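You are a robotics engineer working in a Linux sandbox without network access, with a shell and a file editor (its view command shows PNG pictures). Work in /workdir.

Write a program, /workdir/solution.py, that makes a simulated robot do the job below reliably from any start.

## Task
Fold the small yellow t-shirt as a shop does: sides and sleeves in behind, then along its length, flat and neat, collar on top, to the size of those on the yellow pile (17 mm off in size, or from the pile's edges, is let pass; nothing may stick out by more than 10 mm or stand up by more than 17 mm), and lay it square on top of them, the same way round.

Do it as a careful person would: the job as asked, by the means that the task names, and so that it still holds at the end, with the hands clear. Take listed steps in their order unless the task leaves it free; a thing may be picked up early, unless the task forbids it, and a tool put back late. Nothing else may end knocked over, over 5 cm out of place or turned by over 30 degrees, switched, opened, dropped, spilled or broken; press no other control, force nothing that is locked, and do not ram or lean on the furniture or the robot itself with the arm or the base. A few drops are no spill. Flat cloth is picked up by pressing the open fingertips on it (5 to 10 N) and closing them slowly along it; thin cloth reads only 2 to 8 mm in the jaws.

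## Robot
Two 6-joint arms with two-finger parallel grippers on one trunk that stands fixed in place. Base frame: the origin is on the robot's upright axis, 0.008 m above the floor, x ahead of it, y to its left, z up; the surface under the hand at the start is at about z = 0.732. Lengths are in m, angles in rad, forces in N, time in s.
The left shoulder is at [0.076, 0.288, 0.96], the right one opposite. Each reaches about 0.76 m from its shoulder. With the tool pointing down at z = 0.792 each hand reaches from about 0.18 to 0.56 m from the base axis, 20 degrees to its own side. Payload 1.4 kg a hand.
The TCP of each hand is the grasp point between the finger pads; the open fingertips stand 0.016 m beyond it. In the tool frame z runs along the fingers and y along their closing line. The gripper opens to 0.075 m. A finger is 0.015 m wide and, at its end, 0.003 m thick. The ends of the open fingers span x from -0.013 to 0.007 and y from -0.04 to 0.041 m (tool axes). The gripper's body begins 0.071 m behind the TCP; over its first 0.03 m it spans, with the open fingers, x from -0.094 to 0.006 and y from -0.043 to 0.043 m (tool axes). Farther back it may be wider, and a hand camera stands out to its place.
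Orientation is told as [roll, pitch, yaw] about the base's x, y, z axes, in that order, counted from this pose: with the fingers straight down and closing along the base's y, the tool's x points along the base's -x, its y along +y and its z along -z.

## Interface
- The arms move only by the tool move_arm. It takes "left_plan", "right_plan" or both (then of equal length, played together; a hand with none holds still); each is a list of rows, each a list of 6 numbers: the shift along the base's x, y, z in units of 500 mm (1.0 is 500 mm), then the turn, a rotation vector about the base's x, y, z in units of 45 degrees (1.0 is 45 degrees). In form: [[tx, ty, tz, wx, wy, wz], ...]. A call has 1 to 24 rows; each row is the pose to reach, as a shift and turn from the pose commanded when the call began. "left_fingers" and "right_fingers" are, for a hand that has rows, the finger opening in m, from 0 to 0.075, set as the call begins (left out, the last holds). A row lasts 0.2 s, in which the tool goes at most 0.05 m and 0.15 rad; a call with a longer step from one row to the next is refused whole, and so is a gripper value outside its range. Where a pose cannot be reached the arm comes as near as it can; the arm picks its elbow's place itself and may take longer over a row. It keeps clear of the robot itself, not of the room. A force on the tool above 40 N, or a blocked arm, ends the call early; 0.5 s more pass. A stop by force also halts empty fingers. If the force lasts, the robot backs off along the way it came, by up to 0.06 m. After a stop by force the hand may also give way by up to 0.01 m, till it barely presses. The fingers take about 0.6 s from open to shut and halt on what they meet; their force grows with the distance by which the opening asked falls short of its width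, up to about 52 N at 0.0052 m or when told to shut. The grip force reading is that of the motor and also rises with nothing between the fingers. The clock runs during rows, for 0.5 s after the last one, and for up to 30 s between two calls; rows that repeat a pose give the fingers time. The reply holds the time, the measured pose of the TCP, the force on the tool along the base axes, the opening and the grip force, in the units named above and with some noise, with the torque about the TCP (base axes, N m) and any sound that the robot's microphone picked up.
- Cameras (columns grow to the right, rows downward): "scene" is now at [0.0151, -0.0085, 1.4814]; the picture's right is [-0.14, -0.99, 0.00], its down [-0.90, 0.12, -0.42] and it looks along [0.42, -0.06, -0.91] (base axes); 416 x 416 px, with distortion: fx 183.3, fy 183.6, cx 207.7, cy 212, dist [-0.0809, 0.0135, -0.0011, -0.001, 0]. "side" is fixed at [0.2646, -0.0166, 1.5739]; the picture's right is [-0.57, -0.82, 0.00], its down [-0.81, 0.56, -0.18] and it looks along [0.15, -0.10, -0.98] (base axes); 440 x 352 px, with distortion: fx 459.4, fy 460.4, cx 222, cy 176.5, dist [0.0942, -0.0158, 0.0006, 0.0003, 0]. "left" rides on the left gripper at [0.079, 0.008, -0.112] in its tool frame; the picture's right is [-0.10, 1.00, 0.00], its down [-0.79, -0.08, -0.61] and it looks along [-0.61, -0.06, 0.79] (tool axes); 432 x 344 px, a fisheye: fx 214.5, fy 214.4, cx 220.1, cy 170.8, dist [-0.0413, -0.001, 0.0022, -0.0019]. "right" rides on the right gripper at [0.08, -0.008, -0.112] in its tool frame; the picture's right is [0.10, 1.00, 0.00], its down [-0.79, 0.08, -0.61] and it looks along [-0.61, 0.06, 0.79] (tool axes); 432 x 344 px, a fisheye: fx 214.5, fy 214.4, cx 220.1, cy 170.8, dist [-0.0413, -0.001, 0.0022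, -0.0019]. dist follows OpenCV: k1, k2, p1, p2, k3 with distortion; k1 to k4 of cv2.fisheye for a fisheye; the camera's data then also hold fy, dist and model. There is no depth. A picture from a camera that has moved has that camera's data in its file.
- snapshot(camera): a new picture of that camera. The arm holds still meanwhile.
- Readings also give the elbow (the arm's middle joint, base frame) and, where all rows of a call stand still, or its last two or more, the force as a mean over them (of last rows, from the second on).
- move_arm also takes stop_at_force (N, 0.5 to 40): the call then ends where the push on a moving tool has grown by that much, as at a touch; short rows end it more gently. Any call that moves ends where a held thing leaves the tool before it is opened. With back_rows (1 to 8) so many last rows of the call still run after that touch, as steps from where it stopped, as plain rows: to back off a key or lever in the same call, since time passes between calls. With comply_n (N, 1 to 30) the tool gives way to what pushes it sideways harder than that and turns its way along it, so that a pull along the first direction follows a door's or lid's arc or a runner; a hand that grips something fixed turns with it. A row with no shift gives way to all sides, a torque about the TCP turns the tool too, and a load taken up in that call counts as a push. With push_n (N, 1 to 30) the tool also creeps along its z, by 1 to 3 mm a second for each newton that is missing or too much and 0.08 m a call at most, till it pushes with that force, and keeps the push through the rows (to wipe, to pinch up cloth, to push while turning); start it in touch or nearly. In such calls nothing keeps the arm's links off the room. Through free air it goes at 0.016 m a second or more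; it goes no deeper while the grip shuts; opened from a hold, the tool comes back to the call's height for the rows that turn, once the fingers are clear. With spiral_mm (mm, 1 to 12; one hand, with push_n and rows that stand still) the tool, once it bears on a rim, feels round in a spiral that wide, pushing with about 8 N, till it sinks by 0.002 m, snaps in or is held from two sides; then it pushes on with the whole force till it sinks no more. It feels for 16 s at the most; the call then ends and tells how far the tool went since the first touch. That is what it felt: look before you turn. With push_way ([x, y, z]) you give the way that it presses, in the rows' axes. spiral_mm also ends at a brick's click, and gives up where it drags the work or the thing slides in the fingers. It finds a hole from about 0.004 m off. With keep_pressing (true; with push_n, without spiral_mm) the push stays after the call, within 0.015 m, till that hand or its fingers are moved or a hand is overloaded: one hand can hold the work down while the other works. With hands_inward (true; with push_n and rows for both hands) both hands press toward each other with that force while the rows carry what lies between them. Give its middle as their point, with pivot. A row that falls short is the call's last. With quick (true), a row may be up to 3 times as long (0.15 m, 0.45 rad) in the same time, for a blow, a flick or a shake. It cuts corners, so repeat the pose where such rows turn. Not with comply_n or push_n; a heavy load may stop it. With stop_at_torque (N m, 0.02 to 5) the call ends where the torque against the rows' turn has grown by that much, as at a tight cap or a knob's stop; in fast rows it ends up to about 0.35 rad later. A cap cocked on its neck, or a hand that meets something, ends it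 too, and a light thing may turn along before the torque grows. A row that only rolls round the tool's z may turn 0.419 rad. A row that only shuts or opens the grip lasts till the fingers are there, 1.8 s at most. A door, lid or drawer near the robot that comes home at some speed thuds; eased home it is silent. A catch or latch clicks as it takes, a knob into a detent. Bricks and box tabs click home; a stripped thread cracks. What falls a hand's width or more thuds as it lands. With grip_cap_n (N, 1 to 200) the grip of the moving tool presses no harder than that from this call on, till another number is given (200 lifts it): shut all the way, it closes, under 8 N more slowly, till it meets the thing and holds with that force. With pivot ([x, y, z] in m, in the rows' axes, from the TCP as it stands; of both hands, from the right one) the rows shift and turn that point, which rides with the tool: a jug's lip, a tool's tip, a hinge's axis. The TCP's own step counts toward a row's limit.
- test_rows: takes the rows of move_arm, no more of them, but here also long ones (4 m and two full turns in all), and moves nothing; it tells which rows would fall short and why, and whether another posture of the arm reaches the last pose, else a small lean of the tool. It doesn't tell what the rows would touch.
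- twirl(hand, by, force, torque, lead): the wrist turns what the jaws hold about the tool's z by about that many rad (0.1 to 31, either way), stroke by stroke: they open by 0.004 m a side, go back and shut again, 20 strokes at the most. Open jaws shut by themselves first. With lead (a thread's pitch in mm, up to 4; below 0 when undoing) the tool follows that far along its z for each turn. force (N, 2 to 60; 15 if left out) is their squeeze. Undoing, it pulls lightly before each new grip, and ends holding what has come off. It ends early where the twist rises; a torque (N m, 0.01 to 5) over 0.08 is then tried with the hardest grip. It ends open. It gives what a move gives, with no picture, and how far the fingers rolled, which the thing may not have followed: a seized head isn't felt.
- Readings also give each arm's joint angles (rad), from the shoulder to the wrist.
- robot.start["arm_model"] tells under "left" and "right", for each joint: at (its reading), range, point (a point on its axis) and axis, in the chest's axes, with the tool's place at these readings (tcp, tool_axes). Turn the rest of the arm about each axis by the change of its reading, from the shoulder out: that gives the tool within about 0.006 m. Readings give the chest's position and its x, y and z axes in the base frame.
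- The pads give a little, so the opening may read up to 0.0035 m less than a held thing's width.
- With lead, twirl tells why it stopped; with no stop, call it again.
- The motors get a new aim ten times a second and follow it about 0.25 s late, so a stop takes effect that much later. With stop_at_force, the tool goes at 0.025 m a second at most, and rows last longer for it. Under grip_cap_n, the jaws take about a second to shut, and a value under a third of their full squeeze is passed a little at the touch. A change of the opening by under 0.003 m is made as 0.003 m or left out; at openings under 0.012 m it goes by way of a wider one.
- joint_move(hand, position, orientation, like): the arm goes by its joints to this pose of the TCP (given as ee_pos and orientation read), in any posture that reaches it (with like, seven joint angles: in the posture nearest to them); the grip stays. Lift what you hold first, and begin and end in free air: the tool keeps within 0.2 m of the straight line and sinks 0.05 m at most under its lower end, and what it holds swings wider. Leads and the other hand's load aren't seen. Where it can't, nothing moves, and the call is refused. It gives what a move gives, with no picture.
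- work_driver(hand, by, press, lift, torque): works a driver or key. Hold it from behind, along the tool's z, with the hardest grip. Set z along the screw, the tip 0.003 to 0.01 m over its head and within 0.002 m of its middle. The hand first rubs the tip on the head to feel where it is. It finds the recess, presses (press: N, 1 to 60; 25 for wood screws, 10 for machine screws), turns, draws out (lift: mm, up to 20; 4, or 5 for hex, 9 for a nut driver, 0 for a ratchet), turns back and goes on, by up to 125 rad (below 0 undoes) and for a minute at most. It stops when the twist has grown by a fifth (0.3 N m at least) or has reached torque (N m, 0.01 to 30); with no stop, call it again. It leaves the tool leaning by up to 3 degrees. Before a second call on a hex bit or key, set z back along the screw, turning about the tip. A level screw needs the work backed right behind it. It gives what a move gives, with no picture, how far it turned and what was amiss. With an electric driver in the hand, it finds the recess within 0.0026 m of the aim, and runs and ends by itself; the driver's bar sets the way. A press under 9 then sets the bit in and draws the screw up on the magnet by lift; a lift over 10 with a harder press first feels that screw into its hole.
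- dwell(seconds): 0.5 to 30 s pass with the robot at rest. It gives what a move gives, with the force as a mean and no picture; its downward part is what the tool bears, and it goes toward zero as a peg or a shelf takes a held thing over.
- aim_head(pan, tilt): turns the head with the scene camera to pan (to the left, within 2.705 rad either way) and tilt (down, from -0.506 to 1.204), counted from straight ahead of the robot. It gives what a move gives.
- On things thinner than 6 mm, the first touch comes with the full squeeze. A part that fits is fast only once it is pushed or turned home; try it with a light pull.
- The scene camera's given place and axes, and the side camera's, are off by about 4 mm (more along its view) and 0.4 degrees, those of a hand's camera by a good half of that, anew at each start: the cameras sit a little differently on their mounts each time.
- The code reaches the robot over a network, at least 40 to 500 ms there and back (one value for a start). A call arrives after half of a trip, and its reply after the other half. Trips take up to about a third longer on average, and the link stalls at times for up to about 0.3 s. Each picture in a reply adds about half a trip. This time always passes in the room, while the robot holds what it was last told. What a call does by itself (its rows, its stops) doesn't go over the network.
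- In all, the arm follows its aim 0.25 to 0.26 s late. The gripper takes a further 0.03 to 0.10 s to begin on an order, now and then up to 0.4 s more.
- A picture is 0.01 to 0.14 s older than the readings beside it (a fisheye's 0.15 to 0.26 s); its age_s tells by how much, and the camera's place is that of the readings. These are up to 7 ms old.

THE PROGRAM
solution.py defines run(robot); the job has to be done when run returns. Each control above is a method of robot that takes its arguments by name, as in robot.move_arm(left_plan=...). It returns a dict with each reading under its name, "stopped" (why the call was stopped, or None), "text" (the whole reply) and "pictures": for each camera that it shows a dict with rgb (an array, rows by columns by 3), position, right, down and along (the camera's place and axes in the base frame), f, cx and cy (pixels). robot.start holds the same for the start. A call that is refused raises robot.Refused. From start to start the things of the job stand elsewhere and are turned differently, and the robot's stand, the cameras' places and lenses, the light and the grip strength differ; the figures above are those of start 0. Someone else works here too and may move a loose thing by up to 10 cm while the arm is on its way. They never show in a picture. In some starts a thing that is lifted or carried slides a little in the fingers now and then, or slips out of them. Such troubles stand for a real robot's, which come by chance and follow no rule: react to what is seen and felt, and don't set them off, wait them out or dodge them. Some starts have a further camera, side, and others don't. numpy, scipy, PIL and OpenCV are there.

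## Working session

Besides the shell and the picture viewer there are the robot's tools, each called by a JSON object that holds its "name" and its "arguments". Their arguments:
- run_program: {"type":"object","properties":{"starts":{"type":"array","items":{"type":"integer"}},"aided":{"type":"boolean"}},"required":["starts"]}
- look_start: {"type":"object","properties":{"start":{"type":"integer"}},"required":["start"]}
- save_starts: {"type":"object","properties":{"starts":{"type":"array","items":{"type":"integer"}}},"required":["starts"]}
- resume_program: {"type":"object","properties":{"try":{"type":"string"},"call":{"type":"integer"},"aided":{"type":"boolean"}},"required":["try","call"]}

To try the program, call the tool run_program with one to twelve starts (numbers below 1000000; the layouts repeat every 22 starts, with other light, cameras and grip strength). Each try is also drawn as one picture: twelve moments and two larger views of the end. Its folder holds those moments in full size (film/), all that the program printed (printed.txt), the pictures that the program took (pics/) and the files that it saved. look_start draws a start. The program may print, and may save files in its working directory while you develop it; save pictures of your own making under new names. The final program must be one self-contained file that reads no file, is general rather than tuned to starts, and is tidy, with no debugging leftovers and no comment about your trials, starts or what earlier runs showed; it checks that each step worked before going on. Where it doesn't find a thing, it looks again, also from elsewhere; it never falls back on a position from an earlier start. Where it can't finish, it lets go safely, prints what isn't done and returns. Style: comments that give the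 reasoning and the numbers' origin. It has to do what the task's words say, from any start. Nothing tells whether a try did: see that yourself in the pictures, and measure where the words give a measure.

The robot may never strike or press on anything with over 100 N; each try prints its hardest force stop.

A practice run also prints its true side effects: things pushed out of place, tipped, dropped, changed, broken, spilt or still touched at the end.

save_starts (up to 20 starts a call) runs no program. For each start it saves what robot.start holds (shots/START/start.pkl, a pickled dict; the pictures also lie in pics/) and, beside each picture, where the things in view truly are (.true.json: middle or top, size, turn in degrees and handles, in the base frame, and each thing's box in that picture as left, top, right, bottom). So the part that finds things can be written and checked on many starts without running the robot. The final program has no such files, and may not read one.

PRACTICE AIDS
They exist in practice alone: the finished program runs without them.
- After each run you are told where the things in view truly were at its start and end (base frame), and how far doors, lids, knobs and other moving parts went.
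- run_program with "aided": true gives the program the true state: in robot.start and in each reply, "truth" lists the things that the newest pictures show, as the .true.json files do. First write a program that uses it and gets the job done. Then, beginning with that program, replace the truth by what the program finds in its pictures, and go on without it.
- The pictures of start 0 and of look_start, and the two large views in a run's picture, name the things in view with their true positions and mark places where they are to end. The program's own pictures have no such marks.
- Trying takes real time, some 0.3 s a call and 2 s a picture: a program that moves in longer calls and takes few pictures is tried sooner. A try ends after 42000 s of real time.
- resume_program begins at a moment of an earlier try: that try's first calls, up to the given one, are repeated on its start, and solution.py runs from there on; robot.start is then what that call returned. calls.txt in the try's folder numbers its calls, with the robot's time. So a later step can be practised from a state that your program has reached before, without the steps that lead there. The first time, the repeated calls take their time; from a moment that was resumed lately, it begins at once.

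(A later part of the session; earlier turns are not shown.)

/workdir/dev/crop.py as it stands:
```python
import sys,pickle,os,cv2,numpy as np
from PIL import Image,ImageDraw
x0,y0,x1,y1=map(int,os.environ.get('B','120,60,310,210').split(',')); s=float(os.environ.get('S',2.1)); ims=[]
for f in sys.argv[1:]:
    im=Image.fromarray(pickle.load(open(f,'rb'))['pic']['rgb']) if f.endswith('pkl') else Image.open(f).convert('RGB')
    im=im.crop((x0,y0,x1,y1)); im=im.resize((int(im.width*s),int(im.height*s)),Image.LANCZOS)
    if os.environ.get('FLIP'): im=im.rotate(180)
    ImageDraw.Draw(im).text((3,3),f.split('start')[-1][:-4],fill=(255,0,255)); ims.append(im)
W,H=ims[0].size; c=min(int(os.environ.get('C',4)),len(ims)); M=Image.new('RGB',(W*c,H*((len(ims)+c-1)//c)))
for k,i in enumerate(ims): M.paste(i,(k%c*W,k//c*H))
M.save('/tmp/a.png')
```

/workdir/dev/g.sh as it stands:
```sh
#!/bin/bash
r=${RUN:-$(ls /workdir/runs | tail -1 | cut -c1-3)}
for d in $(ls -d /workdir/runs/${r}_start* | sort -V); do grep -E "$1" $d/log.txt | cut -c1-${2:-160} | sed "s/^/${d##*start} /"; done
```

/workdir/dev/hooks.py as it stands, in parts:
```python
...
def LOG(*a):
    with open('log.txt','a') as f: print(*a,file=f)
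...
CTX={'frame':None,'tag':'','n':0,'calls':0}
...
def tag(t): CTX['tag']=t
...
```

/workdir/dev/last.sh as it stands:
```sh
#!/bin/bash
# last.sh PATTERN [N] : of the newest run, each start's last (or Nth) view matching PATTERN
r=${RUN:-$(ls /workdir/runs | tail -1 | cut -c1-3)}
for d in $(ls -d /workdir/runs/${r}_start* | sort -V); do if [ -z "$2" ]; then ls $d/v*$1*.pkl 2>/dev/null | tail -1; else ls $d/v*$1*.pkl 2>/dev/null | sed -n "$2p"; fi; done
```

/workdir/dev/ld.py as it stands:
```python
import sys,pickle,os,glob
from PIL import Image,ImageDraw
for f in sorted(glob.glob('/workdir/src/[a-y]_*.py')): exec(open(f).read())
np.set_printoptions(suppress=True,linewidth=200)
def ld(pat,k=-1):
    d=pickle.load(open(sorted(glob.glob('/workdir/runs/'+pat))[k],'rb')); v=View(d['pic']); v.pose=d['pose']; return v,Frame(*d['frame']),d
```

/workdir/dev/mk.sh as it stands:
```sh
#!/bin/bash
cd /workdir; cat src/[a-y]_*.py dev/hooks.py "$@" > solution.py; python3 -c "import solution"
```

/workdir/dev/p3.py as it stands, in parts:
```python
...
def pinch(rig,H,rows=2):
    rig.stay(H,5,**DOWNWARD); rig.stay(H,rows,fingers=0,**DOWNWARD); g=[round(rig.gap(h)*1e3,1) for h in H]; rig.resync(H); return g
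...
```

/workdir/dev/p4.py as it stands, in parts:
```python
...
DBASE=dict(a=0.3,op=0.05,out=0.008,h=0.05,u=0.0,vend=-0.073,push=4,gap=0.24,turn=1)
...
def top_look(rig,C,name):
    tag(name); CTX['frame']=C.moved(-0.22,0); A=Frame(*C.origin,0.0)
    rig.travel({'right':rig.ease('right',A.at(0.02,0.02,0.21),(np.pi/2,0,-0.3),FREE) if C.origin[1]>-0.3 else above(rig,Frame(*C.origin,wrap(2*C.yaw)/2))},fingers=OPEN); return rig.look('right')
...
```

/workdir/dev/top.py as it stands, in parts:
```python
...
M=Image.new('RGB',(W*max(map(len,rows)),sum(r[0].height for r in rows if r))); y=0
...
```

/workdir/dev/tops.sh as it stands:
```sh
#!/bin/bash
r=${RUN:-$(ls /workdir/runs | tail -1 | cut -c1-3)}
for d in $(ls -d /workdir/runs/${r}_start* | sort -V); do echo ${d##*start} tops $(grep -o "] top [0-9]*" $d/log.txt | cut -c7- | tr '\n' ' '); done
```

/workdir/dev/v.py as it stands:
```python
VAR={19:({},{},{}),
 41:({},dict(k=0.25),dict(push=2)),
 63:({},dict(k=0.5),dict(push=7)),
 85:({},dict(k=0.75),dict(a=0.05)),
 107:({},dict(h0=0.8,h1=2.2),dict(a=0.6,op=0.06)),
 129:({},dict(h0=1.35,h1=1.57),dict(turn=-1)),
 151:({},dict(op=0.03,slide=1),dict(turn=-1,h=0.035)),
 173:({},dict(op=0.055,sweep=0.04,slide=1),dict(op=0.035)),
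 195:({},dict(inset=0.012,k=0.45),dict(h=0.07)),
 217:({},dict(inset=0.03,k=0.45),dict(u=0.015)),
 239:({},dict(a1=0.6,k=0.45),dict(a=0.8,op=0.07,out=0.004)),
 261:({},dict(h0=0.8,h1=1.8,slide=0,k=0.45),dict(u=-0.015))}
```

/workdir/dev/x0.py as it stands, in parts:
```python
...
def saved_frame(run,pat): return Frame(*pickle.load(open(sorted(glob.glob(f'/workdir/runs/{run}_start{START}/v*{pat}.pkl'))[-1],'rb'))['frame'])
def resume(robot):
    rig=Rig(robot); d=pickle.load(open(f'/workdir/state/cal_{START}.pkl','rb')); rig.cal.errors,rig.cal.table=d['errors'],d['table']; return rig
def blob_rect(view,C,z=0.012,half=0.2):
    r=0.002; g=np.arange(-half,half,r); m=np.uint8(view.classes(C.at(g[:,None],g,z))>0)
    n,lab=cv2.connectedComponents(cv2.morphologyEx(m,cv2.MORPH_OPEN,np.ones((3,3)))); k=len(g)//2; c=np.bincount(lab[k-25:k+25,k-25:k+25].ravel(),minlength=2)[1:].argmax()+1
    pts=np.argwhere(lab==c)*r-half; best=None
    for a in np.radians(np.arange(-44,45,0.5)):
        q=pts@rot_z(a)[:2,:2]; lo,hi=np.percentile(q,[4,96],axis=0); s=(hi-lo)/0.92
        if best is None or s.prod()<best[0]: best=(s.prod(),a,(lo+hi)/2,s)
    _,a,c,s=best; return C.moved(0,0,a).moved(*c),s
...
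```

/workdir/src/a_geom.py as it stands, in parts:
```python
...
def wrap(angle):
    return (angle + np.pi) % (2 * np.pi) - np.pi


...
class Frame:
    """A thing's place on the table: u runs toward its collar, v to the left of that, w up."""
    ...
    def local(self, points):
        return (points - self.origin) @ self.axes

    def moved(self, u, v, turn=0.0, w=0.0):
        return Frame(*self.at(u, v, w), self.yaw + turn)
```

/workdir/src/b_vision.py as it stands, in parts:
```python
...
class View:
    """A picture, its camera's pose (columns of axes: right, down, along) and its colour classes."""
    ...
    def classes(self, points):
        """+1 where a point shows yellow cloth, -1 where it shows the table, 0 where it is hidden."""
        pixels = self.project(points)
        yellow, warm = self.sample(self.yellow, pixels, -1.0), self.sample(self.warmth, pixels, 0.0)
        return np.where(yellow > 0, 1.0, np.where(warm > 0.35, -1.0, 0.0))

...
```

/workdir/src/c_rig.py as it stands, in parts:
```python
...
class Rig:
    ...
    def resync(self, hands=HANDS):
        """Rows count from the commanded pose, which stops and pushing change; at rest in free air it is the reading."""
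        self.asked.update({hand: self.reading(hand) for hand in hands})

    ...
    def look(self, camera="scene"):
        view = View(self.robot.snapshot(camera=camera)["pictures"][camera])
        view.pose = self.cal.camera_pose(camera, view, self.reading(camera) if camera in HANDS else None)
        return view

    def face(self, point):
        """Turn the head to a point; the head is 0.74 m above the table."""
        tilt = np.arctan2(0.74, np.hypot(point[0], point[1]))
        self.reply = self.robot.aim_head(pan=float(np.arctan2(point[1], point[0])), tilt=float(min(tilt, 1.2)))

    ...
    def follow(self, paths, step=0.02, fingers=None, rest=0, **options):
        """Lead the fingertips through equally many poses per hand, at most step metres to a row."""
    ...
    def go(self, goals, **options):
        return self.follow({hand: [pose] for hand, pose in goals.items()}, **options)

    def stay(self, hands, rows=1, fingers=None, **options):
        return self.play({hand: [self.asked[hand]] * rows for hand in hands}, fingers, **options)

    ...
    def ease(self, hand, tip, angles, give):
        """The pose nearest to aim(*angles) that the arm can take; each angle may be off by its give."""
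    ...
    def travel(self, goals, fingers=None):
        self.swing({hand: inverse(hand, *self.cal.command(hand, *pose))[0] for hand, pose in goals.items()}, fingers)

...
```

View /tmp/a.png

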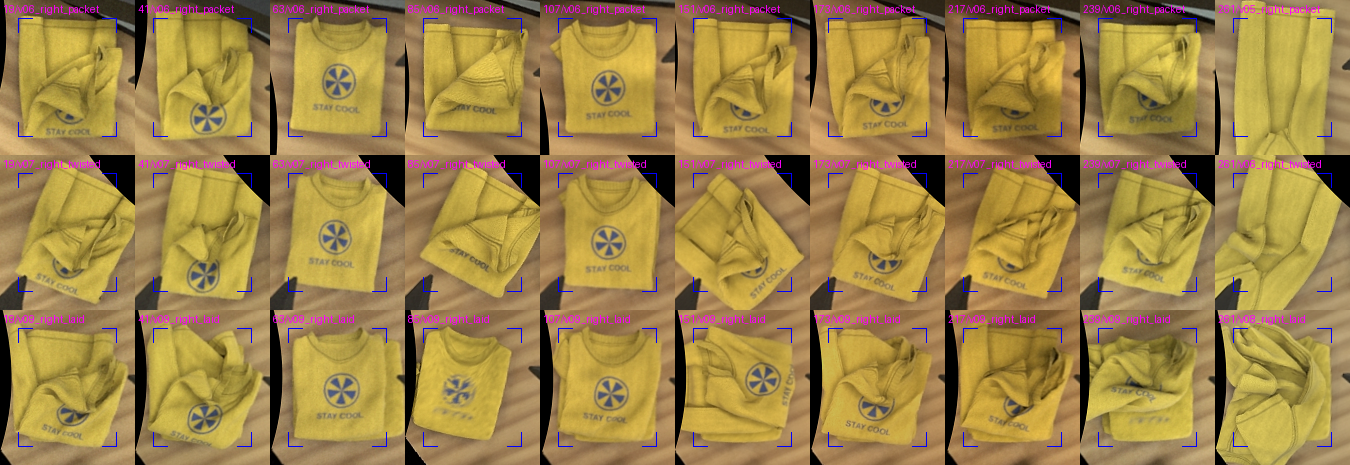

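```bash
cd /workdir && dev/g.sh "cpress.*gf=5" 150 | sed -E 's/t=[0-9.]+ rt=[0-9]+//; s/gf=[0-9.]+//; s/cpress//; s/  +/ /g' | head -20;  dev/g.sh "RES strip" | awk 'NR%2==0'; B=70,60,370,300 S=1.0 C=5 python3 dev/crop.py runs/025_start{63,107,19}/v*cend.pkl runs/025_start{63,107}/v*son.pkl; cp /tmp/a.png /tmp/b.png; W=135 python3 dev/top.py $(dev/last.sh scene_tup 1 | while read f; do cp $f ${f%tup.pkl}strip.pkl; echo ${f%tup.pkl}strip.pkl; done); python3 - <<'EOF'
from PIL import Image
a,b=Image.open('/tmp/a.png'),Image.open('/tmp/b.png'); M=Image.new('RGB',(max(a.width,b.width),a.height+b.height)); M.paste(a); M.paste(b,(0,a.height)); M.save('/tmp/a.png')
EOF
```

```text
19 l tip=[424.5 57.2 7.8] lag=[ 0.8 -6.9 -4.2] [-1.5 -0.4 -0.1] F=[0.2, 0.6, 7.1] gap=2.7 m=0.12 
41 l tip=[425.9 56.8 7.9] lag=[ 2.2 -6.9 -4.1] [-1.7 -0.7 -0.2] F=[-3.5, 1.8, 8.6] gap=2.6 m=0.12 
63 l tip=[425.8 59.7 7.6] lag=[ 2.5 -3.3 -4.6] [-1.7 -0.6 -0.4] F=[-5.6, 2.4, 7.4] gap=2.7 m=0.12 
63 r tip=[425.6 -56.9 6.4] lag=[ 3.4 5.8 -6. ] [ 1.3 -0.9 0.1] F=[-8.6, -2.5, 6.8] gap=1.5 m=0.29 
85 l tip=[425.7 59.4 8. ] lag=[ 2.4 -4.3 -4.1] [-1.4 -0.3 -0.5] F=[-8.7, 3.8, 8.8] gap=2.5 m=0.09 
107 l tip=[431.4 54.4 7. ] lag=[ 4.9 -6.6 -5. ] [-1.5 -1.6 -0.6] F=[-4.9, 2.3, 7.0] gap=2.2 m=0.30 
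107 r tip=[434.7 -53.1 5.5] lag=[ 9.7 6.8 -7.2] [ 1.5 -1.8 0.8] F=[0.2, 0.8, 7.5] gap=1.9 m=0.37 
151 l tip=[428.8 58.6 6.4] lag=[ 1.2 -5.3 -5.6] [-1.6 -1.2 -0.7] F=[-4.9, 1.9, 8.1] gap=1.5 m=0.15 
173 l tip=[420.2 56.9 6.9] lag=[ 3.5 -6.1 -5.1] [-1.6 -1.4 -0.9] F=[2.1, -0.9, 8.2] gap=3.3 m=0.23 
217 l tip=[427.8 47.2 7.5] lag=[ 4.2 -7.3 -4.7] [-1.9 -0.8 -0.8] F=[2.9, -0.9, 8.1] gap=2.3 m=0.11 
239 l tip=[425.1 60.4 7.3] lag=[ 1.8 -4.1 -4.8] [-1.4 -0.4 -0.4] F=[-5.4, 2.0, 7.7] gap=2.8 m=0.12 
261 l tip=[430.6 59.9 6.9] lag=[ 4.4 -5.3 -5.1] [-1.2 -2. -1. ] F=[-5.3, 2.7, 7.2] gap=2.2 m=0.12 
261 r tip=[431.2 -58.3 5.4] lag=[ 5.8 6.4 -7.3] [ 1.8 -2.1 0.7] F=[-4.5, -0.7, 7.2] gap=1.5 m=0.15 
19 RES strip [175. 168.] moved [9. 2.] -1.8 neck 0.431
41 RES strip [166. 168.] moved [9. 1.] -1.5 neck 0.429
63 RES strip [163. 166.] moved [8. 0.] -1.4 neck 0.43
85 RES strip [173. 168.] moved [9. 4.] -2.4 neck 0.431
107 RES strip [180. 162.] moved [10.  3.] -2.3 neck 0.428
129 RES strip [178. 165.] moved [ 6. -1.] -1.2 neck 0.431
151 RES strip [176. 168.] moved [ 17. -10.] 1.8 neck 0.421
173 RES strip [188. 166.] moved [15. -9.] 1.5 neck 0.423
195 RES strip [176. 168.] moved [nan nan] -1.2 neck nan
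217 RES strip [167. 169.] moved [8. 3.] -1.3 neck 0.43
239 RES strip [174. 169.] moved [7. 6.] -2.2 neck 0.432
```

View /tmp/a.png

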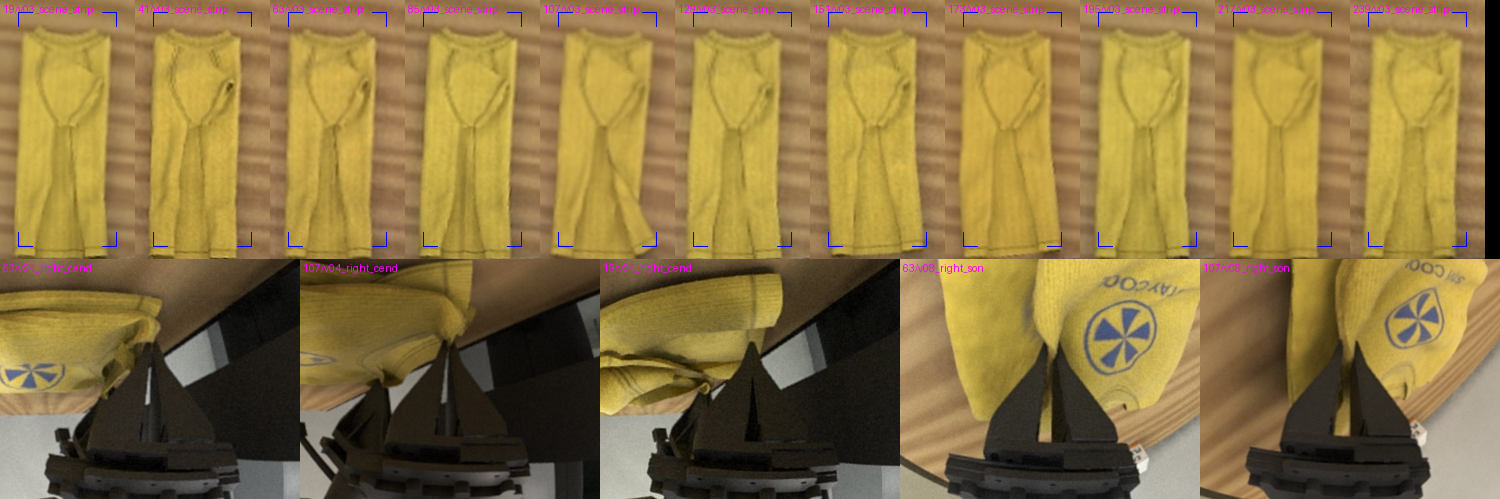

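```bash
cd /workdir && grep -E "twisted|sover|spress|son" runs/025_start63/log.txt | cut -c1-150; grep -n snapshot runs/025_start63/calls.txt | tail -5; cat > dev/x4.py <<'EOF'
def ptruth(rig,pile):
    th=rig.robot.snapshot(camera='scene')['truth']; ps=sorted([t for t in th if t['name'].startswith('folded')],key=lambda t:-t['centre'][2]); sh=[t for t in th if 'own_corners' in t]
    return (pile.local(np.array(ps[0]['centre']))*1e3).round().astype(int).tolist() if ps else None,(pile.local(np.array(sh[0]['own_corners'][:2]+[sh[0]['neck']]))*1e3).round().astype(int).tolist() if sh else None
def main(robot):
    rig=resume(robot); B=saved_frame('025','right_twisted').moved(0.22,0); pile=saved_frame('025','right_laid').moved(0.22,0); CTX['frame']=B.moved(-0.22,0)
    C,size=blob_rect(rig.look('right'),B); C=Frame(*C.origin,wrap(C.yaw)); P=dict(DBASE,**VAR); rig.face(pile.origin)
    h='right'; a=P['a']; b=P['op']/2*np.cos(a)-P['out']; low=P['op']/2*np.sin(a); give=np.array([0.15,0.7,0.1]); v=-size[1]/2+b
    def at(F,v,z,a=a): return rig.ease(h,F.at(P['u'],v,z),(F.yaw,0,a),give)
    tag('sover'); rig.travel({h:at(C,v,0.09)},fingers=P['op']); rig.go({h:at(C,v,low+0.012)})
    tag('spress'); g=pinch(rig,[h],3); LOG('RES',g)
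    tag('slift'); rig.go({h:at(C,v,0.03)}); rig.resync([h]); CTX['frame']=pile.moved(-0.22,0); tag('son')
    for v,z in P['path']:
        rig.go({h:at(pile,v,z)}); LOG('RES',v,z,*ptruth(rig,pile))
        if v in P['looks']: rig.look(h)
    tag('sopen'); rig.stay([h],1,fingers=0.03); rig.follow({h:[at(pile,P['vend']-0.03,0.015),at(pile,P['vend']-0.03,0.08)]},step=0.015); top_look(rig,pile,'laid'); LOG('RES',*ptruth(rig,pile))
EOF
echo "VAR=dict(path=[(0.14,0.025),(0.11,0.037),(0.08,0.05),(0.055,0.05),(0.03,0.05),(0.005,0.041),(-0.02,0.032),(-0.04,0.025),(-0.055,0.02),(-0.073,0.015)],looks=(0.08,0.03,-0.02,-0.073))" > dev/v.py; dev/mk.sh dev/p3.py dev/x0.py dev/p4.py dev/x4.py dev/v.py
```

```text
twisted  t=130.5 rt=1401 r tip=[225.6  28.4 213.5] lag=[0.2 0.8 3.6] [-0.2 -0.  -0.3] F=[-2.2, -0.4, -0.8] gap=74.7 gf=0.1 m=0.49 
RES twisted [-1.  4.] -11.5 [212. 176.]
sover    t=135.0 rt=1405 r tip=[205.7 -67.7  92. ] lag=[-0.1 -1.6  2.1] [-0.1  0.3  0.2] F=[1.4, -0.7, 0.7] gap=49.8 gf=0.1 m=0.80 
sover    t=136.4 rt=1413 r tip=[205.9 -66.9  22.3] lag=[ 0.5 -1.1  3. ] [-0.1  0.3  0.2] F=[0.4, -0.8, 3.1] gap=49.8 gf=0.1 m=1.03 
spress   t=137.9 rt=1451 r tip=[206.  -67.1  11.2] lag=[ 0.5 -1.4 -8.1] [-0.1  0.3  0.1] F=[-1.1, 1.0, 1.0] gap=49.8 gf=0.1 m=1.07 
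spress   t=140.1 rt=1513 r tip=[206.4 -65.2   8.6] lag=[  1.8  -0.1 -10.8] [0.6 0.1 0.1] F=[-2.4, 0.4, 6.9] gap=4.7 gf=54.3 m=1.07 
son      t=144.9 rt=1652 r tip=[219.3 -71.   15.7] lag=[0.4 2.  0.6] [ 0.   0.  -0.3] F=[1.7, -1.6, 0.8] gap=4.5 gf=55.2 m=0.59 
50:50 103.4 s snapshot
60:60 130.5 s snapshot
67:67 145.0 s snapshot
71:71 151.2 s snapshot
74:74 155.0 s snapshot
```

{"name": "resume_program", "arguments": {"try": "025_start63", "call": 60, "aided": true}}

```text
start 63: the program ran to its end; ended at 160 s after 36 calls; force stops 0; side effects: none; picture: runs/026_start63/film.png
truly, at the start (base frame, m): small yellow t-shirt middle [0.449, -0.004, 0.745], its own corners (two of the hem, then the upper outer ends) [[0.207, -0.155, 0.744], [0.229, 0.178, 0.745], [0.58, 0.24, 0.745], [0.546, -0.263, 0.745]], the middle of its top edge [0.651, -0.017, 0.744], 100% lying open; folded yellow t-shirt middle [0.341, -0.481, 0.774], turned -123.0 degrees; folded yellow t-shirt middle [0.351, -0.478, 0.752], turned -126.0 degrees
truly, at the end (base frame, m): small yellow t-shirt middle [0.335, -0.481, 0.798], its own corners (two of the hem, then the upper outer ends) [[0.442, -0.474, 0.79], [0.375, -0.573, 0.789], [0.388, -0.446, 0.799], [0.336, -0.532, 0.801]], the middle of its top edge [0.428, -0.538, 0.786], 25% lying open; folded yellow t-shirt middle [0.329, -0.5, 0.774], turned -122.0 degrees; folded yellow t-shirt middle [0.35, -0.479, 0.752], turned -126.0 degrees
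```

```bash
cd /workdir; dev/g.sh "RES" 170;  B=70,0,370,300 S=1.2 C=5 python3 dev/crop.py runs/026_start63/v*son.pkl
```

```text
63 RES [5.3]
63 RES 0.14 0.025 [-4, -1, -6] [[73, 245, -32], [69, 129, 0], [95, 186, -28]]
63 RES 0.11 0.037 [-4, -1, -6] [[79, 204, -32], [69, 93, 9], [97, 143, -25]]
63 RES 0.08 0.05 [-4, -1, -6] [[78, 169, -32], [71, 66, 24], [98, 112, -14]]
63 RES 0.055 0.05 [-4, -1, -6] [[77, 152, -32], [71, 49, 24], [100, 100, -4]]
63 RES 0.03 0.05 [-4, -1, -6] [[78, 133, -30], [69, 28, 24], [99, 82, 5]]
63 RES 0.005 0.041 [-3, -3, -6] [[79, 111, -26], [71, 8, 19], [97, 65, 6]]
63 RES -0.02 0.032 [-4, -19, -6] [[77, 98, -18], [71, -12, 11], [98, 46, 6]]
63 RES -0.04 0.025 [-3, -24, -6] [[78, 85, -6], [72, -30, 9], [98, 29, 6]]
63 RES -0.055 0.02 [-3, -24, -6] [[76, 77, 5], [74, -42, 9], [100, 17, 6]]
63 RES -0.073 0.015 [-3, -24, -6] [[76, 59, 10], [75, -60, 9], [100, -1, 6]]
63 RES [-3, -24, -6] [[77, 60, 10], [75, -60, 9], [100, -2, 6]]
```

View /tmp/a.png

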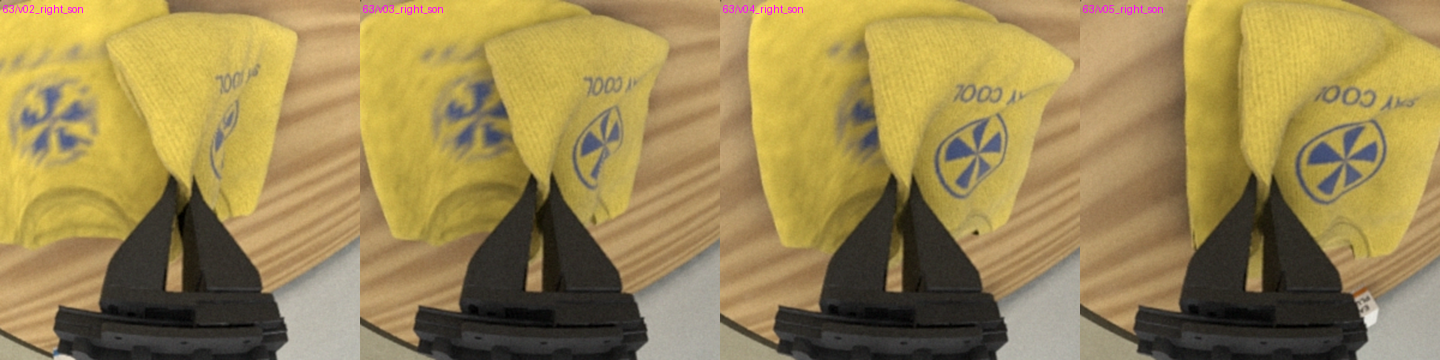

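```bash
cd /workdir && echo "VAR=dict(path=[(0.14,0.025),(0.08,0.05),(0.03,0.07),(-0.01,0.085),(-0.035,0.095),(-0.06,0.06),(-0.073,0.015)],looks=(0.03,-0.035,-0.073))" > dev/v.py; dev/mk.sh dev/p3.py dev/x0.py dev/p4.py dev/x4.py dev/v.py
```

```text
(no output)
```

{"name": "resume_program", "arguments": {"try": "025_start63", "call": 60, "aided": true}}

```text
start 63: the program ran to its end; ended at 158 s after 29 calls; force stops 0; side effects: none; picture: runs/027_start63/film.png
truly, at the start (base frame, m): small yellow t-shirt middle [0.449, -0.004, 0.745], its own corners (two of the hem, then the upper outer ends) [[0.207, -0.155, 0.744], [0.229, 0.178, 0.745], [0.58, 0.24, 0.745], [0.546, -0.263, 0.745]], the middle of its top edge [0.651, -0.017, 0.744], 100% lying open; folded yellow t-shirt middle [0.341, -0.481, 0.774], turned -123.0 degrees; folded yellow t-shirt middle [0.351, -0.478, 0.752], turned -126.0 degrees
truly, at the end (base frame, m): small yellow t-shirt middle [0.332, -0.487, 0.798], its own corners (two of the hem, then the upper outer ends) [[0.438, -0.48, 0.79], [0.37, -0.579, 0.789], [0.384, -0.45, 0.8], [0.335, -0.535, 0.801]], the middle of its top edge [0.425, -0.539, 0.786], 25% lying open; folded yellow t-shirt middle [0.341, -0.481, 0.774], turned -123.0 degrees; folded yellow t-shirt middle [0.351, -0.478, 0.752], turned -126.0 degrees
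```

```bash
cd /workdir && dev/g.sh "RES" 170; echo "VAR=dict(path=[(0.14,0.025),(0.08,0.05),(0.03,0.06),(-0.01,0.068),(-0.035,0.07),(-0.06,0.06),(-0.073,0.015)],looks=(-0.035,))" > dev/v.py; dev/mk.sh dev/p3.py dev/x0.py dev/p4.py dev/x4.py dev/v.py
```

```text
63 RES [5.3]
63 RES 0.14 0.025 [-4, -1, -6] [[74, 245, -32], [71, 131, 3], [97, 186, -27]]
63 RES 0.08 0.05 [-4, -1, -6] [[78, 165, -32], [71, 65, 27], [97, 110, -14]]
63 RES 0.03 0.07 [-4, -1, -6] [[79, 118, -28], [71, 23, 45], [94, 69, 8]]
63 RES -0.01 0.085 [-4, -1, -6] [[76, 93, 5], [71, -15, 60], [92, 36, 26]]
63 RES -0.035 0.095 [-4, -1, -6] [[77, 55, 11], [68, -48, 71], [95, -1, 32]]
63 RES -0.06 0.06 [-4, -1, -6] [[77, 52, 10], [72, -63, 39], [97, -5, 14]]
63 RES -0.073 0.015 [-4, -1, -6] [[77, 52, 10], [74, -68, 9], [98, -3, 6]]
63 RES [-4, -1, -6] [[77, 52, 10], [74, -68, 9], [98, -4, 6]]
```

{"name": "resume_program", "arguments": {"try": "025_start63", "call": 60, "aided": true}}

```text
start 63: the program ran to its end; ended at 158 s after 27 calls; force stops 0; side effects: none; picture: runs/028_start63/film.png
truly, at the start (base frame, m): small yellow t-shirt middle [0.449, -0.004, 0.745], its own corners (two of the hem, then the upper outer ends) [[0.207, -0.155, 0.744], [0.229, 0.178, 0.745], [0.58, 0.24, 0.745], [0.546, -0.263, 0.745]], the middle of its top edge [0.651, -0.017, 0.744], 100% lying open; folded yellow t-shirt middle [0.341, -0.481, 0.774], turned -123.0 degrees; folded yellow t-shirt middle [0.351, -0.478, 0.752], turned -126.0 degrees
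truly, at the end (base frame, m): small yellow t-shirt middle [0.331, -0.488, 0.798], its own corners (two of the hem, then the upper outer ends) [[0.437, -0.483, 0.79], [0.367, -0.581, 0.789], [0.384, -0.452, 0.8], [0.334, -0.534, 0.801]], the middle of its top edge [0.423, -0.543, 0.786], 25% lying open; folded yellow t-shirt middle [0.341, -0.482, 0.774], turned -123.0 degrees; folded yellow t-shirt middle [0.351, -0.478, 0.752], turned -126.0 degrees
```

```bash
cd /workdir && dev/g.sh "RES" 170; cat > dev/stack.sh <<'EOF'
#!/bin/bash
python3 - <<'E2'
from PIL import Image
a,b=Image.open('/tmp/b.png'),Image.open('/tmp/a.png'); M=Image.new('RGB',(max(a.width,b.width),a.height+b.height)); M.paste(a); M.paste(b,(0,a.height)); M.save('/tmp/a.png')
E2
EOF
chmod +x dev/stack.sh; B=70,0,370,300 S=1 C=5 python3 dev/crop.py runs/02[78]_start63/v*son.pkl; cp /tmp/a.png /tmp/b.png; W=300 python3 dev/top.py runs/025_start63/v*right_packet.pkl runs/02[678]_start63/v*laid.pkl; dev/stack.sh
```

```text
63 RES [5.3]
63 RES 0.14 0.025 [-4, -1, -6] [[74, 245, -32], [71, 130, 2], [96, 185, -28]]
63 RES 0.08 0.05 [-4, -1, -6] [[78, 166, -32], [71, 65, 26], [98, 111, -14]]
63 RES 0.03 0.06 [-4, -1, -6] [[79, 125, -30], [72, 27, 36], [97, 76, 6]]
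63 RES -0.01 0.068 [-3, -2, -6] [[78, 99, -4], [72, -9, 44], [93, 43, 14]]
63 RES -0.035 0.07 [-3, -2, -6] [[77, 69, 10], [69, -41, 45], [96, 11, 15]]
63 RES -0.06 0.06 [-3, -2, -6] [[78, 49, 10], [71, -65, 37], [96, -10, 11]]
63 RES -0.073 0.015 [-3, -2, -6] [[78, 49, 10], [72, -70, 9], [98, -8, 6]]
63 RES [-3, -2, -6] [[78, 49, 10], [73, -71, 9], [99, -9, 6]]
```

View /tmp/a.png

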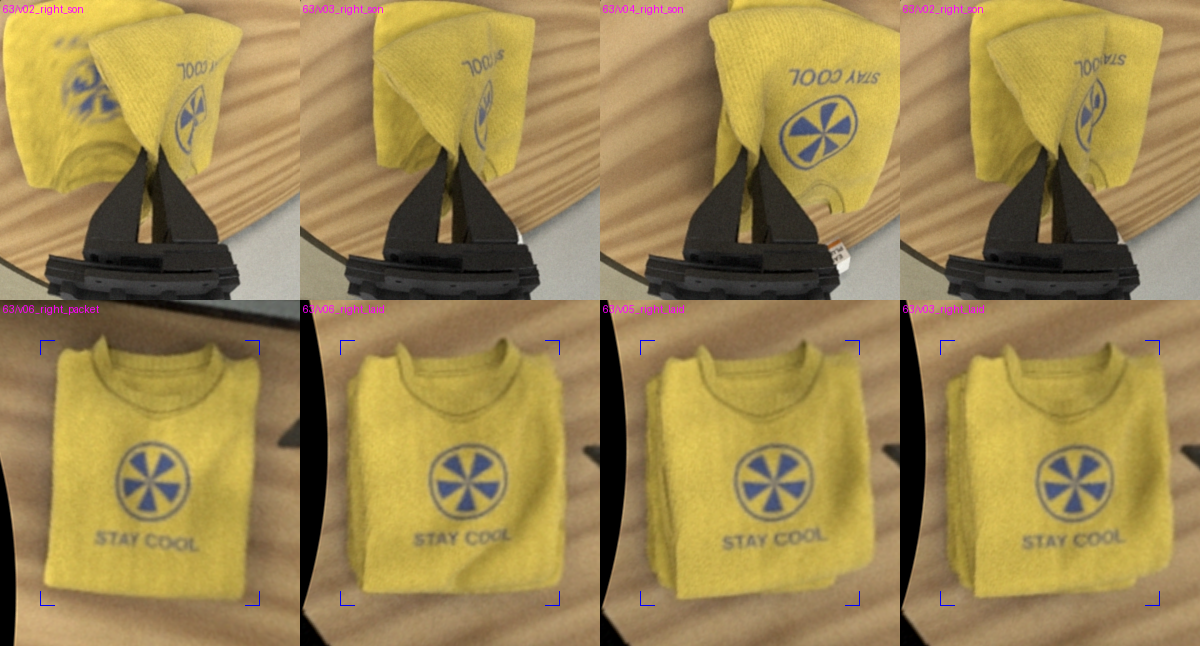

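```bash
cd /workdir && python3 - <<'EOF'
import json,glob,collections
print(json.dumps(json.load(open('shots/0/pics/000_scene.true.json')))[:1800])
c=collections.Counter()
for f in glob.glob('shots/*/pics/*.true.json'):
    for t in json.load(open(f))['things']:
        if t['name'].startswith('folded'): c[tuple(t['size'])]+=1
print(c)
EOF
W=420 python3 dev/top.py runs/019_start{0,11,13}/v02_right_pile.pkl
```

```text
{"time_s": 0.0, "things": [{"name": "small yellow t-shirt", "centre": [0.489, -0.038, 0.734], "corners": [[0.235, 0.092, 0.734], [0.285, -0.237, 0.733], [0.641, -0.27, 0.735], [0.564, 0.229, 0.735]], "top_z": 0.74, "own_corners": [[0.285, -0.237, 0.733], [0.235, 0.092, 0.734], [0.564, 0.229, 0.735], [0.641, -0.27, 0.735]], "lies_open": 1.0, "neck": [0.689, -0.007, 0.733], "box": [161, 154, 252, 243]}, {"name": "folded yellow t-shirt", "centre": [0.349, -0.512, 0.763], "size": [0.189, 0.229, 0.021], "yaw": -117.0, "tilt": 0, "foot_top_z": [0.752, 0.773], "box": [286, 177, 324, 223]}, {"name": "folded yellow t-shirt", "centre": [0.358, -0.51, 0.742], "size": [0.189, 0.229, 0.021], "yaw": -119.0, "tilt": 0, "foot_top_z": [0.729, 0.754], "box": [283, 179, 313, 224]}]}
Counter({(0.189, 0.229, 0.021): 264})
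```

View /tmp/a.png

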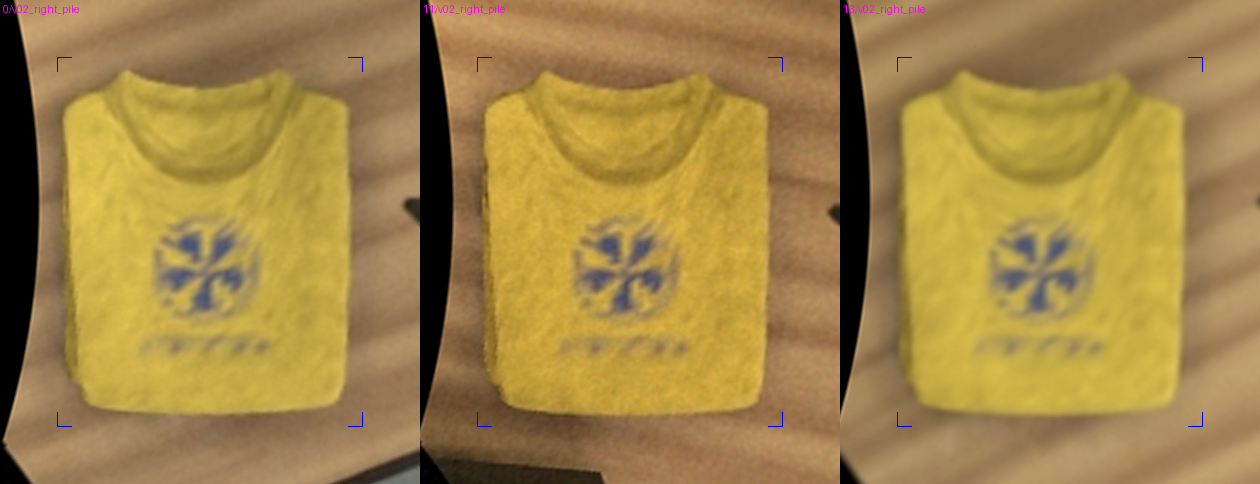

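```bash
cd /workdir && RUN=025 dev/tops.sh; RUN=025 dev/g.sh "RES (strip|-1|1)" | sed 's/{.*}//' | awk 'NR%4!=0' | head -18; RUN=025 dev/g.sh "RES turn" | head -2; grep -E "tpress|shove" runs/025_start{63,107}/log.txt | cut -d: -f2 | cut -c1-130; B=0,30,416,290 S=0.8 C=4 python3 dev/crop.py runs/019_start{0,1,6,7,10,12,13,15}/v01_scene_pile.pkl
```

```text
19 tops 30 32 32 63 60
41 tops 31 36 35 56 45
63 tops 32 37 36 44 38
85 tops 28 34 33 64 15
107 tops 33 35 34 42 43
129 tops 33 37 35
151 tops 31 37 35 63 46
173 tops 30 32 32 64 47
195 tops 30 30 30
217 tops 25 34 32 65 57
239 tops 31 32 31 66 59
261 tops 28 34 32 57
19 RES -1 right  gap [3.1] edge [90, 92, 94, 97, 102]   
19 RES 1 left  gap [3.2] edge [94, 97, 95, 99, 104]   
19 RES strip [181. 168.] moved [5. 2.] 2.2 neck 0.43
41 RES -1 right  gap [3.3] edge [91, 93, 96, 100, 104]   
41 RES 1 left  gap [3.3] edge [85, 89, 93, 98, 103]   
41 RES strip [169. 168.] moved [ 5. -1.] 2.9 neck 0.431
63 RES -1 right  gap [3.2] edge [89, 94, 96, 101, 104]   
63 RES 1 left  gap [3.0] edge [88, 90, 92, 96, 103]   
63 RES strip [168. 167.] moved [5. 1.] 2.6 neck 0.431
85 RES -1 right  gap [2.9] edge [92, 92, 94, 97, 103]   
85 RES 1 left  gap [3.2] edge [92, 93, 94, 97, 102]   
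85 RES strip [178. 166.] moved [5. 1.] 2.3 neck 0.43
107 RES -1 right  gap [3.0] edge [119, 91, 95, 101, 107]   
107 RES 1 left  gap [3.3] edge [88, 90, 93, 98, 103]   
107 RES strip [186. 160.] moved [ 7. -7.] 4.1 neck 0.429
129 RES -1 right  gap [3.4] edge [92, 93, 96, 101, 107]   
129 RES 1 left  gap [3.3] edge [97, 99, 98, 98, 102]   
129 RES strip [183. 164.] moved [7. 6.] 1.9 neck 0.43
19 RES turn 2.24
41 RES turn 2.17
tpress   t=61.3 rt=587 l tip=[159.1  59.7   7.6] lag=[-1.2 -2.2 -4.3] [-0.7 -0.3 -0.1] F=[-0.1, 0.6, 6.6] gap=74.7 gf=0.0 m=0.93 
tpress   t=61.3 rt=587 r tip=[160.6 -59.8   7.6] lag=[ 0.8  2.1 -4.5] [ 0.7 -0.1  0.5] F=[-3.1, -1.9, 5.9] gap=75.0 gf=0.1 m=0.98 
shove    t=62.9 rt=639 l tip=[134.5  69.1   9.1] lag=[ 10.1 -13.4  -2.7] [-3.8 -2.6 -0.5] F=[3.8, -2.1, 7.2] gap=74.5 gf=0.0 m=0.8
shove    t=62.9 rt=639 r tip=[132.7 -31.9   8.1] lag=[10.5  8.7 -4.6] [ 2.5 -1.9  0.5] F=[3.0, -2.4, 10.1] gap=74.7 gf=0.1 m=0.87 
tpress   t=111.4 rt=1104 r tip=[221.   -0.9   9.5] lag=[-1.   0.8 -5.6] [0.5 0.5 0.3] F=[0.3, 0.1, 9.6] gap=74.7 gf=0.1 m=0.47 
shove    t=117.7 rt=1362 r tip=[ 55.3 302.6   8.3] lag=[-2.8  2.  -6.6] [-0.   0.8 -0.3] F=[-5.3, 1.1, 8.4] gap=74.7 gf=0.1 m=0.47
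tpress   t=61.5 rt=594 l tip=[159.2  58.9   8.2] lag=[-1.  -3.  -3.8] [-0.9 -0.1 -0.1] F=[-3.1, 1.7, 6.8] gap=75.1 gf=0.1 m=0.94 
tpress   t=61.5 rt=594 r tip=[159.6 -61.3   8.8] lag=[-0.4  0.6 -3.5] [ 1.  -0.3 -0. ] F=[-0.3, -1.7, 7.6] gap=74.7 gf=0.2 m=0.98 
shove    t=63.0 rt=643 l tip=[136.6  65.6   9.5] lag=[ 12.3 -13.   -2.2] [-3.8 -3.2 -0.5] F=[4.2, -1.3, 8.9] gap=74.7 gf=0.0 m=0.8
shove    t=63.0 rt=643 r tip=[132.9 -37.1  10.6] lag=[10.1  7.3 -2.2] [ 2.7 -2.3  0.2] F=[3.6, 0.0, 7.4] gap=74.7 gf=0.1 m=0.86 
tpress   t=116.0 rt=1199 r tip=[220.5   2.8   9.9] lag=[-0.6 -2.9 -5.2] [0.6 0.8 0.3] F=[-3.2, -3.9, 5.4] gap=74.7 gf=0.1 m=0.44 
shove    t=121.4 rt=1396 r tip=[ 36.8 285.7   7.8] lag=[-6.  -1.3 -7. ] [-0.6  0.7 -0.3] F=[-2.3, 2.0, 7.8] gap=74.7 gf=0.0 m=0.44
```

View /tmp/a.png

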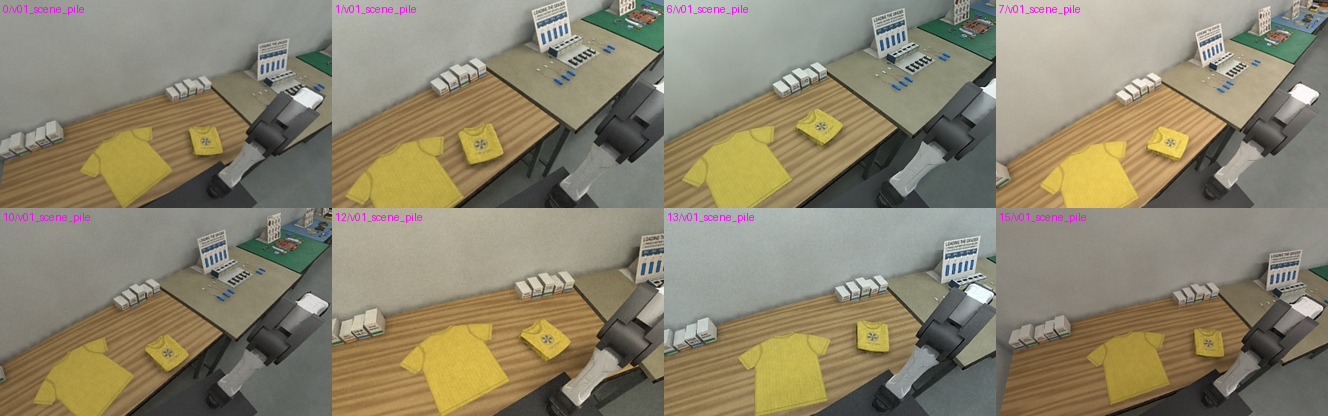

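```bash
cd /workdir && cat > dev/edge.py <<'EOF'
exec(open('/workdir/dev/ld.py').read())
L=pickle.load(open('/workdir/state/lay.pkl','rb')); out=[]
for s in range(22):
    F,P=[Frame(*f) for f in L[s]]; v=View(pickle.load(open(f'/workdir/shots/{s}/start.pkl','rb'))['pictures']['scene'])
    xs=np.arange(0.1,0.5,0.002); ys=np.arange(-0.2,0.2,0.01); m=v.classes(Frame(0,0,F.origin[2],0).at(xs[:,None],ys))!=0
    x=xs[m.argmax(0)]; ok=m.any(0)&(x>0.177)
    if ok.sum()<10: ok=m.any(0)
    from scipy.stats import siegelslopes
    k,c=siegelslopes(x[ok],ys[ok]); E=Frame(c,0,0,-np.arctan(k)); out.append((c,0,0,E.yaw))
    S=Frame(0.635-0.1*F.yaw**2,-0.1*F.yaw,0,F.yaw).moved(-0.42,0)
    cs=lambda G,u,v: E.local(G.at(np.array(u),np.array(v)))[:,0].min().round(3)
    print(s,round(c,3),round(np.degrees(E.yaw)),'shirt',round(np.degrees(F.yaw)),'hem',cs(F,0,[-.09,.09]),'std',cs(S,0,[-.09,.09]),'pile',round(np.degrees(P.yaw)),cs(P,-.11,[-.09,.09]),'beside',cs(P,-.11,[.15,.33]),P.at(0,.24)[:2].round(2))
pickle.dump(out,open('/workdir/state/edge.pkl','wb'))
EOF
python3 dev/edge.py
```

```text
0 0.203 -4 shirt 9 hem 0.042 std -0.0 pile -27 0.04 beside 0.136 [ 0.46 -0.3 ]
1 0.272 11 shirt 8 hem 0.019 std -0.071 pile -11 0.047 beside 0.135 [0.55 0.  ]
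2 0.198 3 shirt -4 hem 0.058 std 0.008 pile -9 0.069 beside 0.118 [ 0.45 -0.19]
3 0.19 -2 shirt -1 hem 0.052 std 0.024 pile 9 0.073 beside 0.028 [ 0.34 -0.19]
4 0.198 -1 shirt -1 hem 0.001 std 0.016 pile 3 0.064 beside 0.047 [ 0.36 -0.25]
5 0.207 -3 shirt -3 hem 0.011 std 0.007 pile 16 0.119 beside 0.042 [ 0.37 -0.27]
6 0.237 9 shirt 9 hem 0.118 std -0.032 pile 15 0.17 beside 0.144 [ 0.51 -0.03]
7 0.19 0 shirt 2 hem 0.034 std 0.022 pile 35 0.099 beside -0.038 [ 0.29 -0.13]
8 0.2 0 shirt -5 hem 0.036 std 0.008 pile 4 0.03 beside 0.013 [ 0.33 -0.18]
9 0.194 0 shirt -2 hem -0.02 std 0.018 pile -8 0.073 beside 0.106 [ 0.42 -0.16]
10 0.242 11 shirt 25 hem 0.078 std -0.071 pile 9 0.015 beside 0.025 [ 0.39 -0.06]
11 0.195 0 shirt 0 hem 0.013 std 0.019 pile 5 -0.013 beside -0.032 [ 0.28 -0.2 ]
12 0.21 -8 shirt -1 hem 0.08 std -0.007 pile 8 0.113 beside 0.048 [ 0.35 -0.3 ]
13 0.211 -6 shirt -18 hem 0.031 std -0.02 pile -38 0.098 beside 0.226 [ 0.54 -0.37]
14 0.25 -1 shirt 8 hem 0.03 std -0.046 pile 9 0.175 beside 0.135 [ 0.51 -0.23]
15 0.241 -11 shirt -11 hem 0.049 std -0.04 pile -36 0.082 beside 0.185 [ 0.5  -0.39]
16 0.2 0 shirt -12 hem -0.009 std 0.001 pile -6 0.046 beside 0.071 [ 0.39 -0.1 ]
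17 0.206 1 shirt -5 hem 0.02 std 0.001 pile 1 0.162 beside 0.164 [ 0.48 -0.13]
18 0.202 2 shirt 10 hem 0.053 std 0.001 pile 17 0.063 beside -0.0 [ 0.34 -0.17]
19 0.188 0 shirt -4 hem 0.024 std 0.022 pile -33 0.012 beside 0.142 [ 0.47 -0.28]
20 0.217 10 shirt 4 hem 0.039 std -0.016 pile 10 0.113 beside 0.112 [ 0.46 -0.07]
21 0.194 0 shirt -18 hem 0.04 std 0.004 pile -8 0.028 beside 0.061 [ 0.38 -0.2 ]
```

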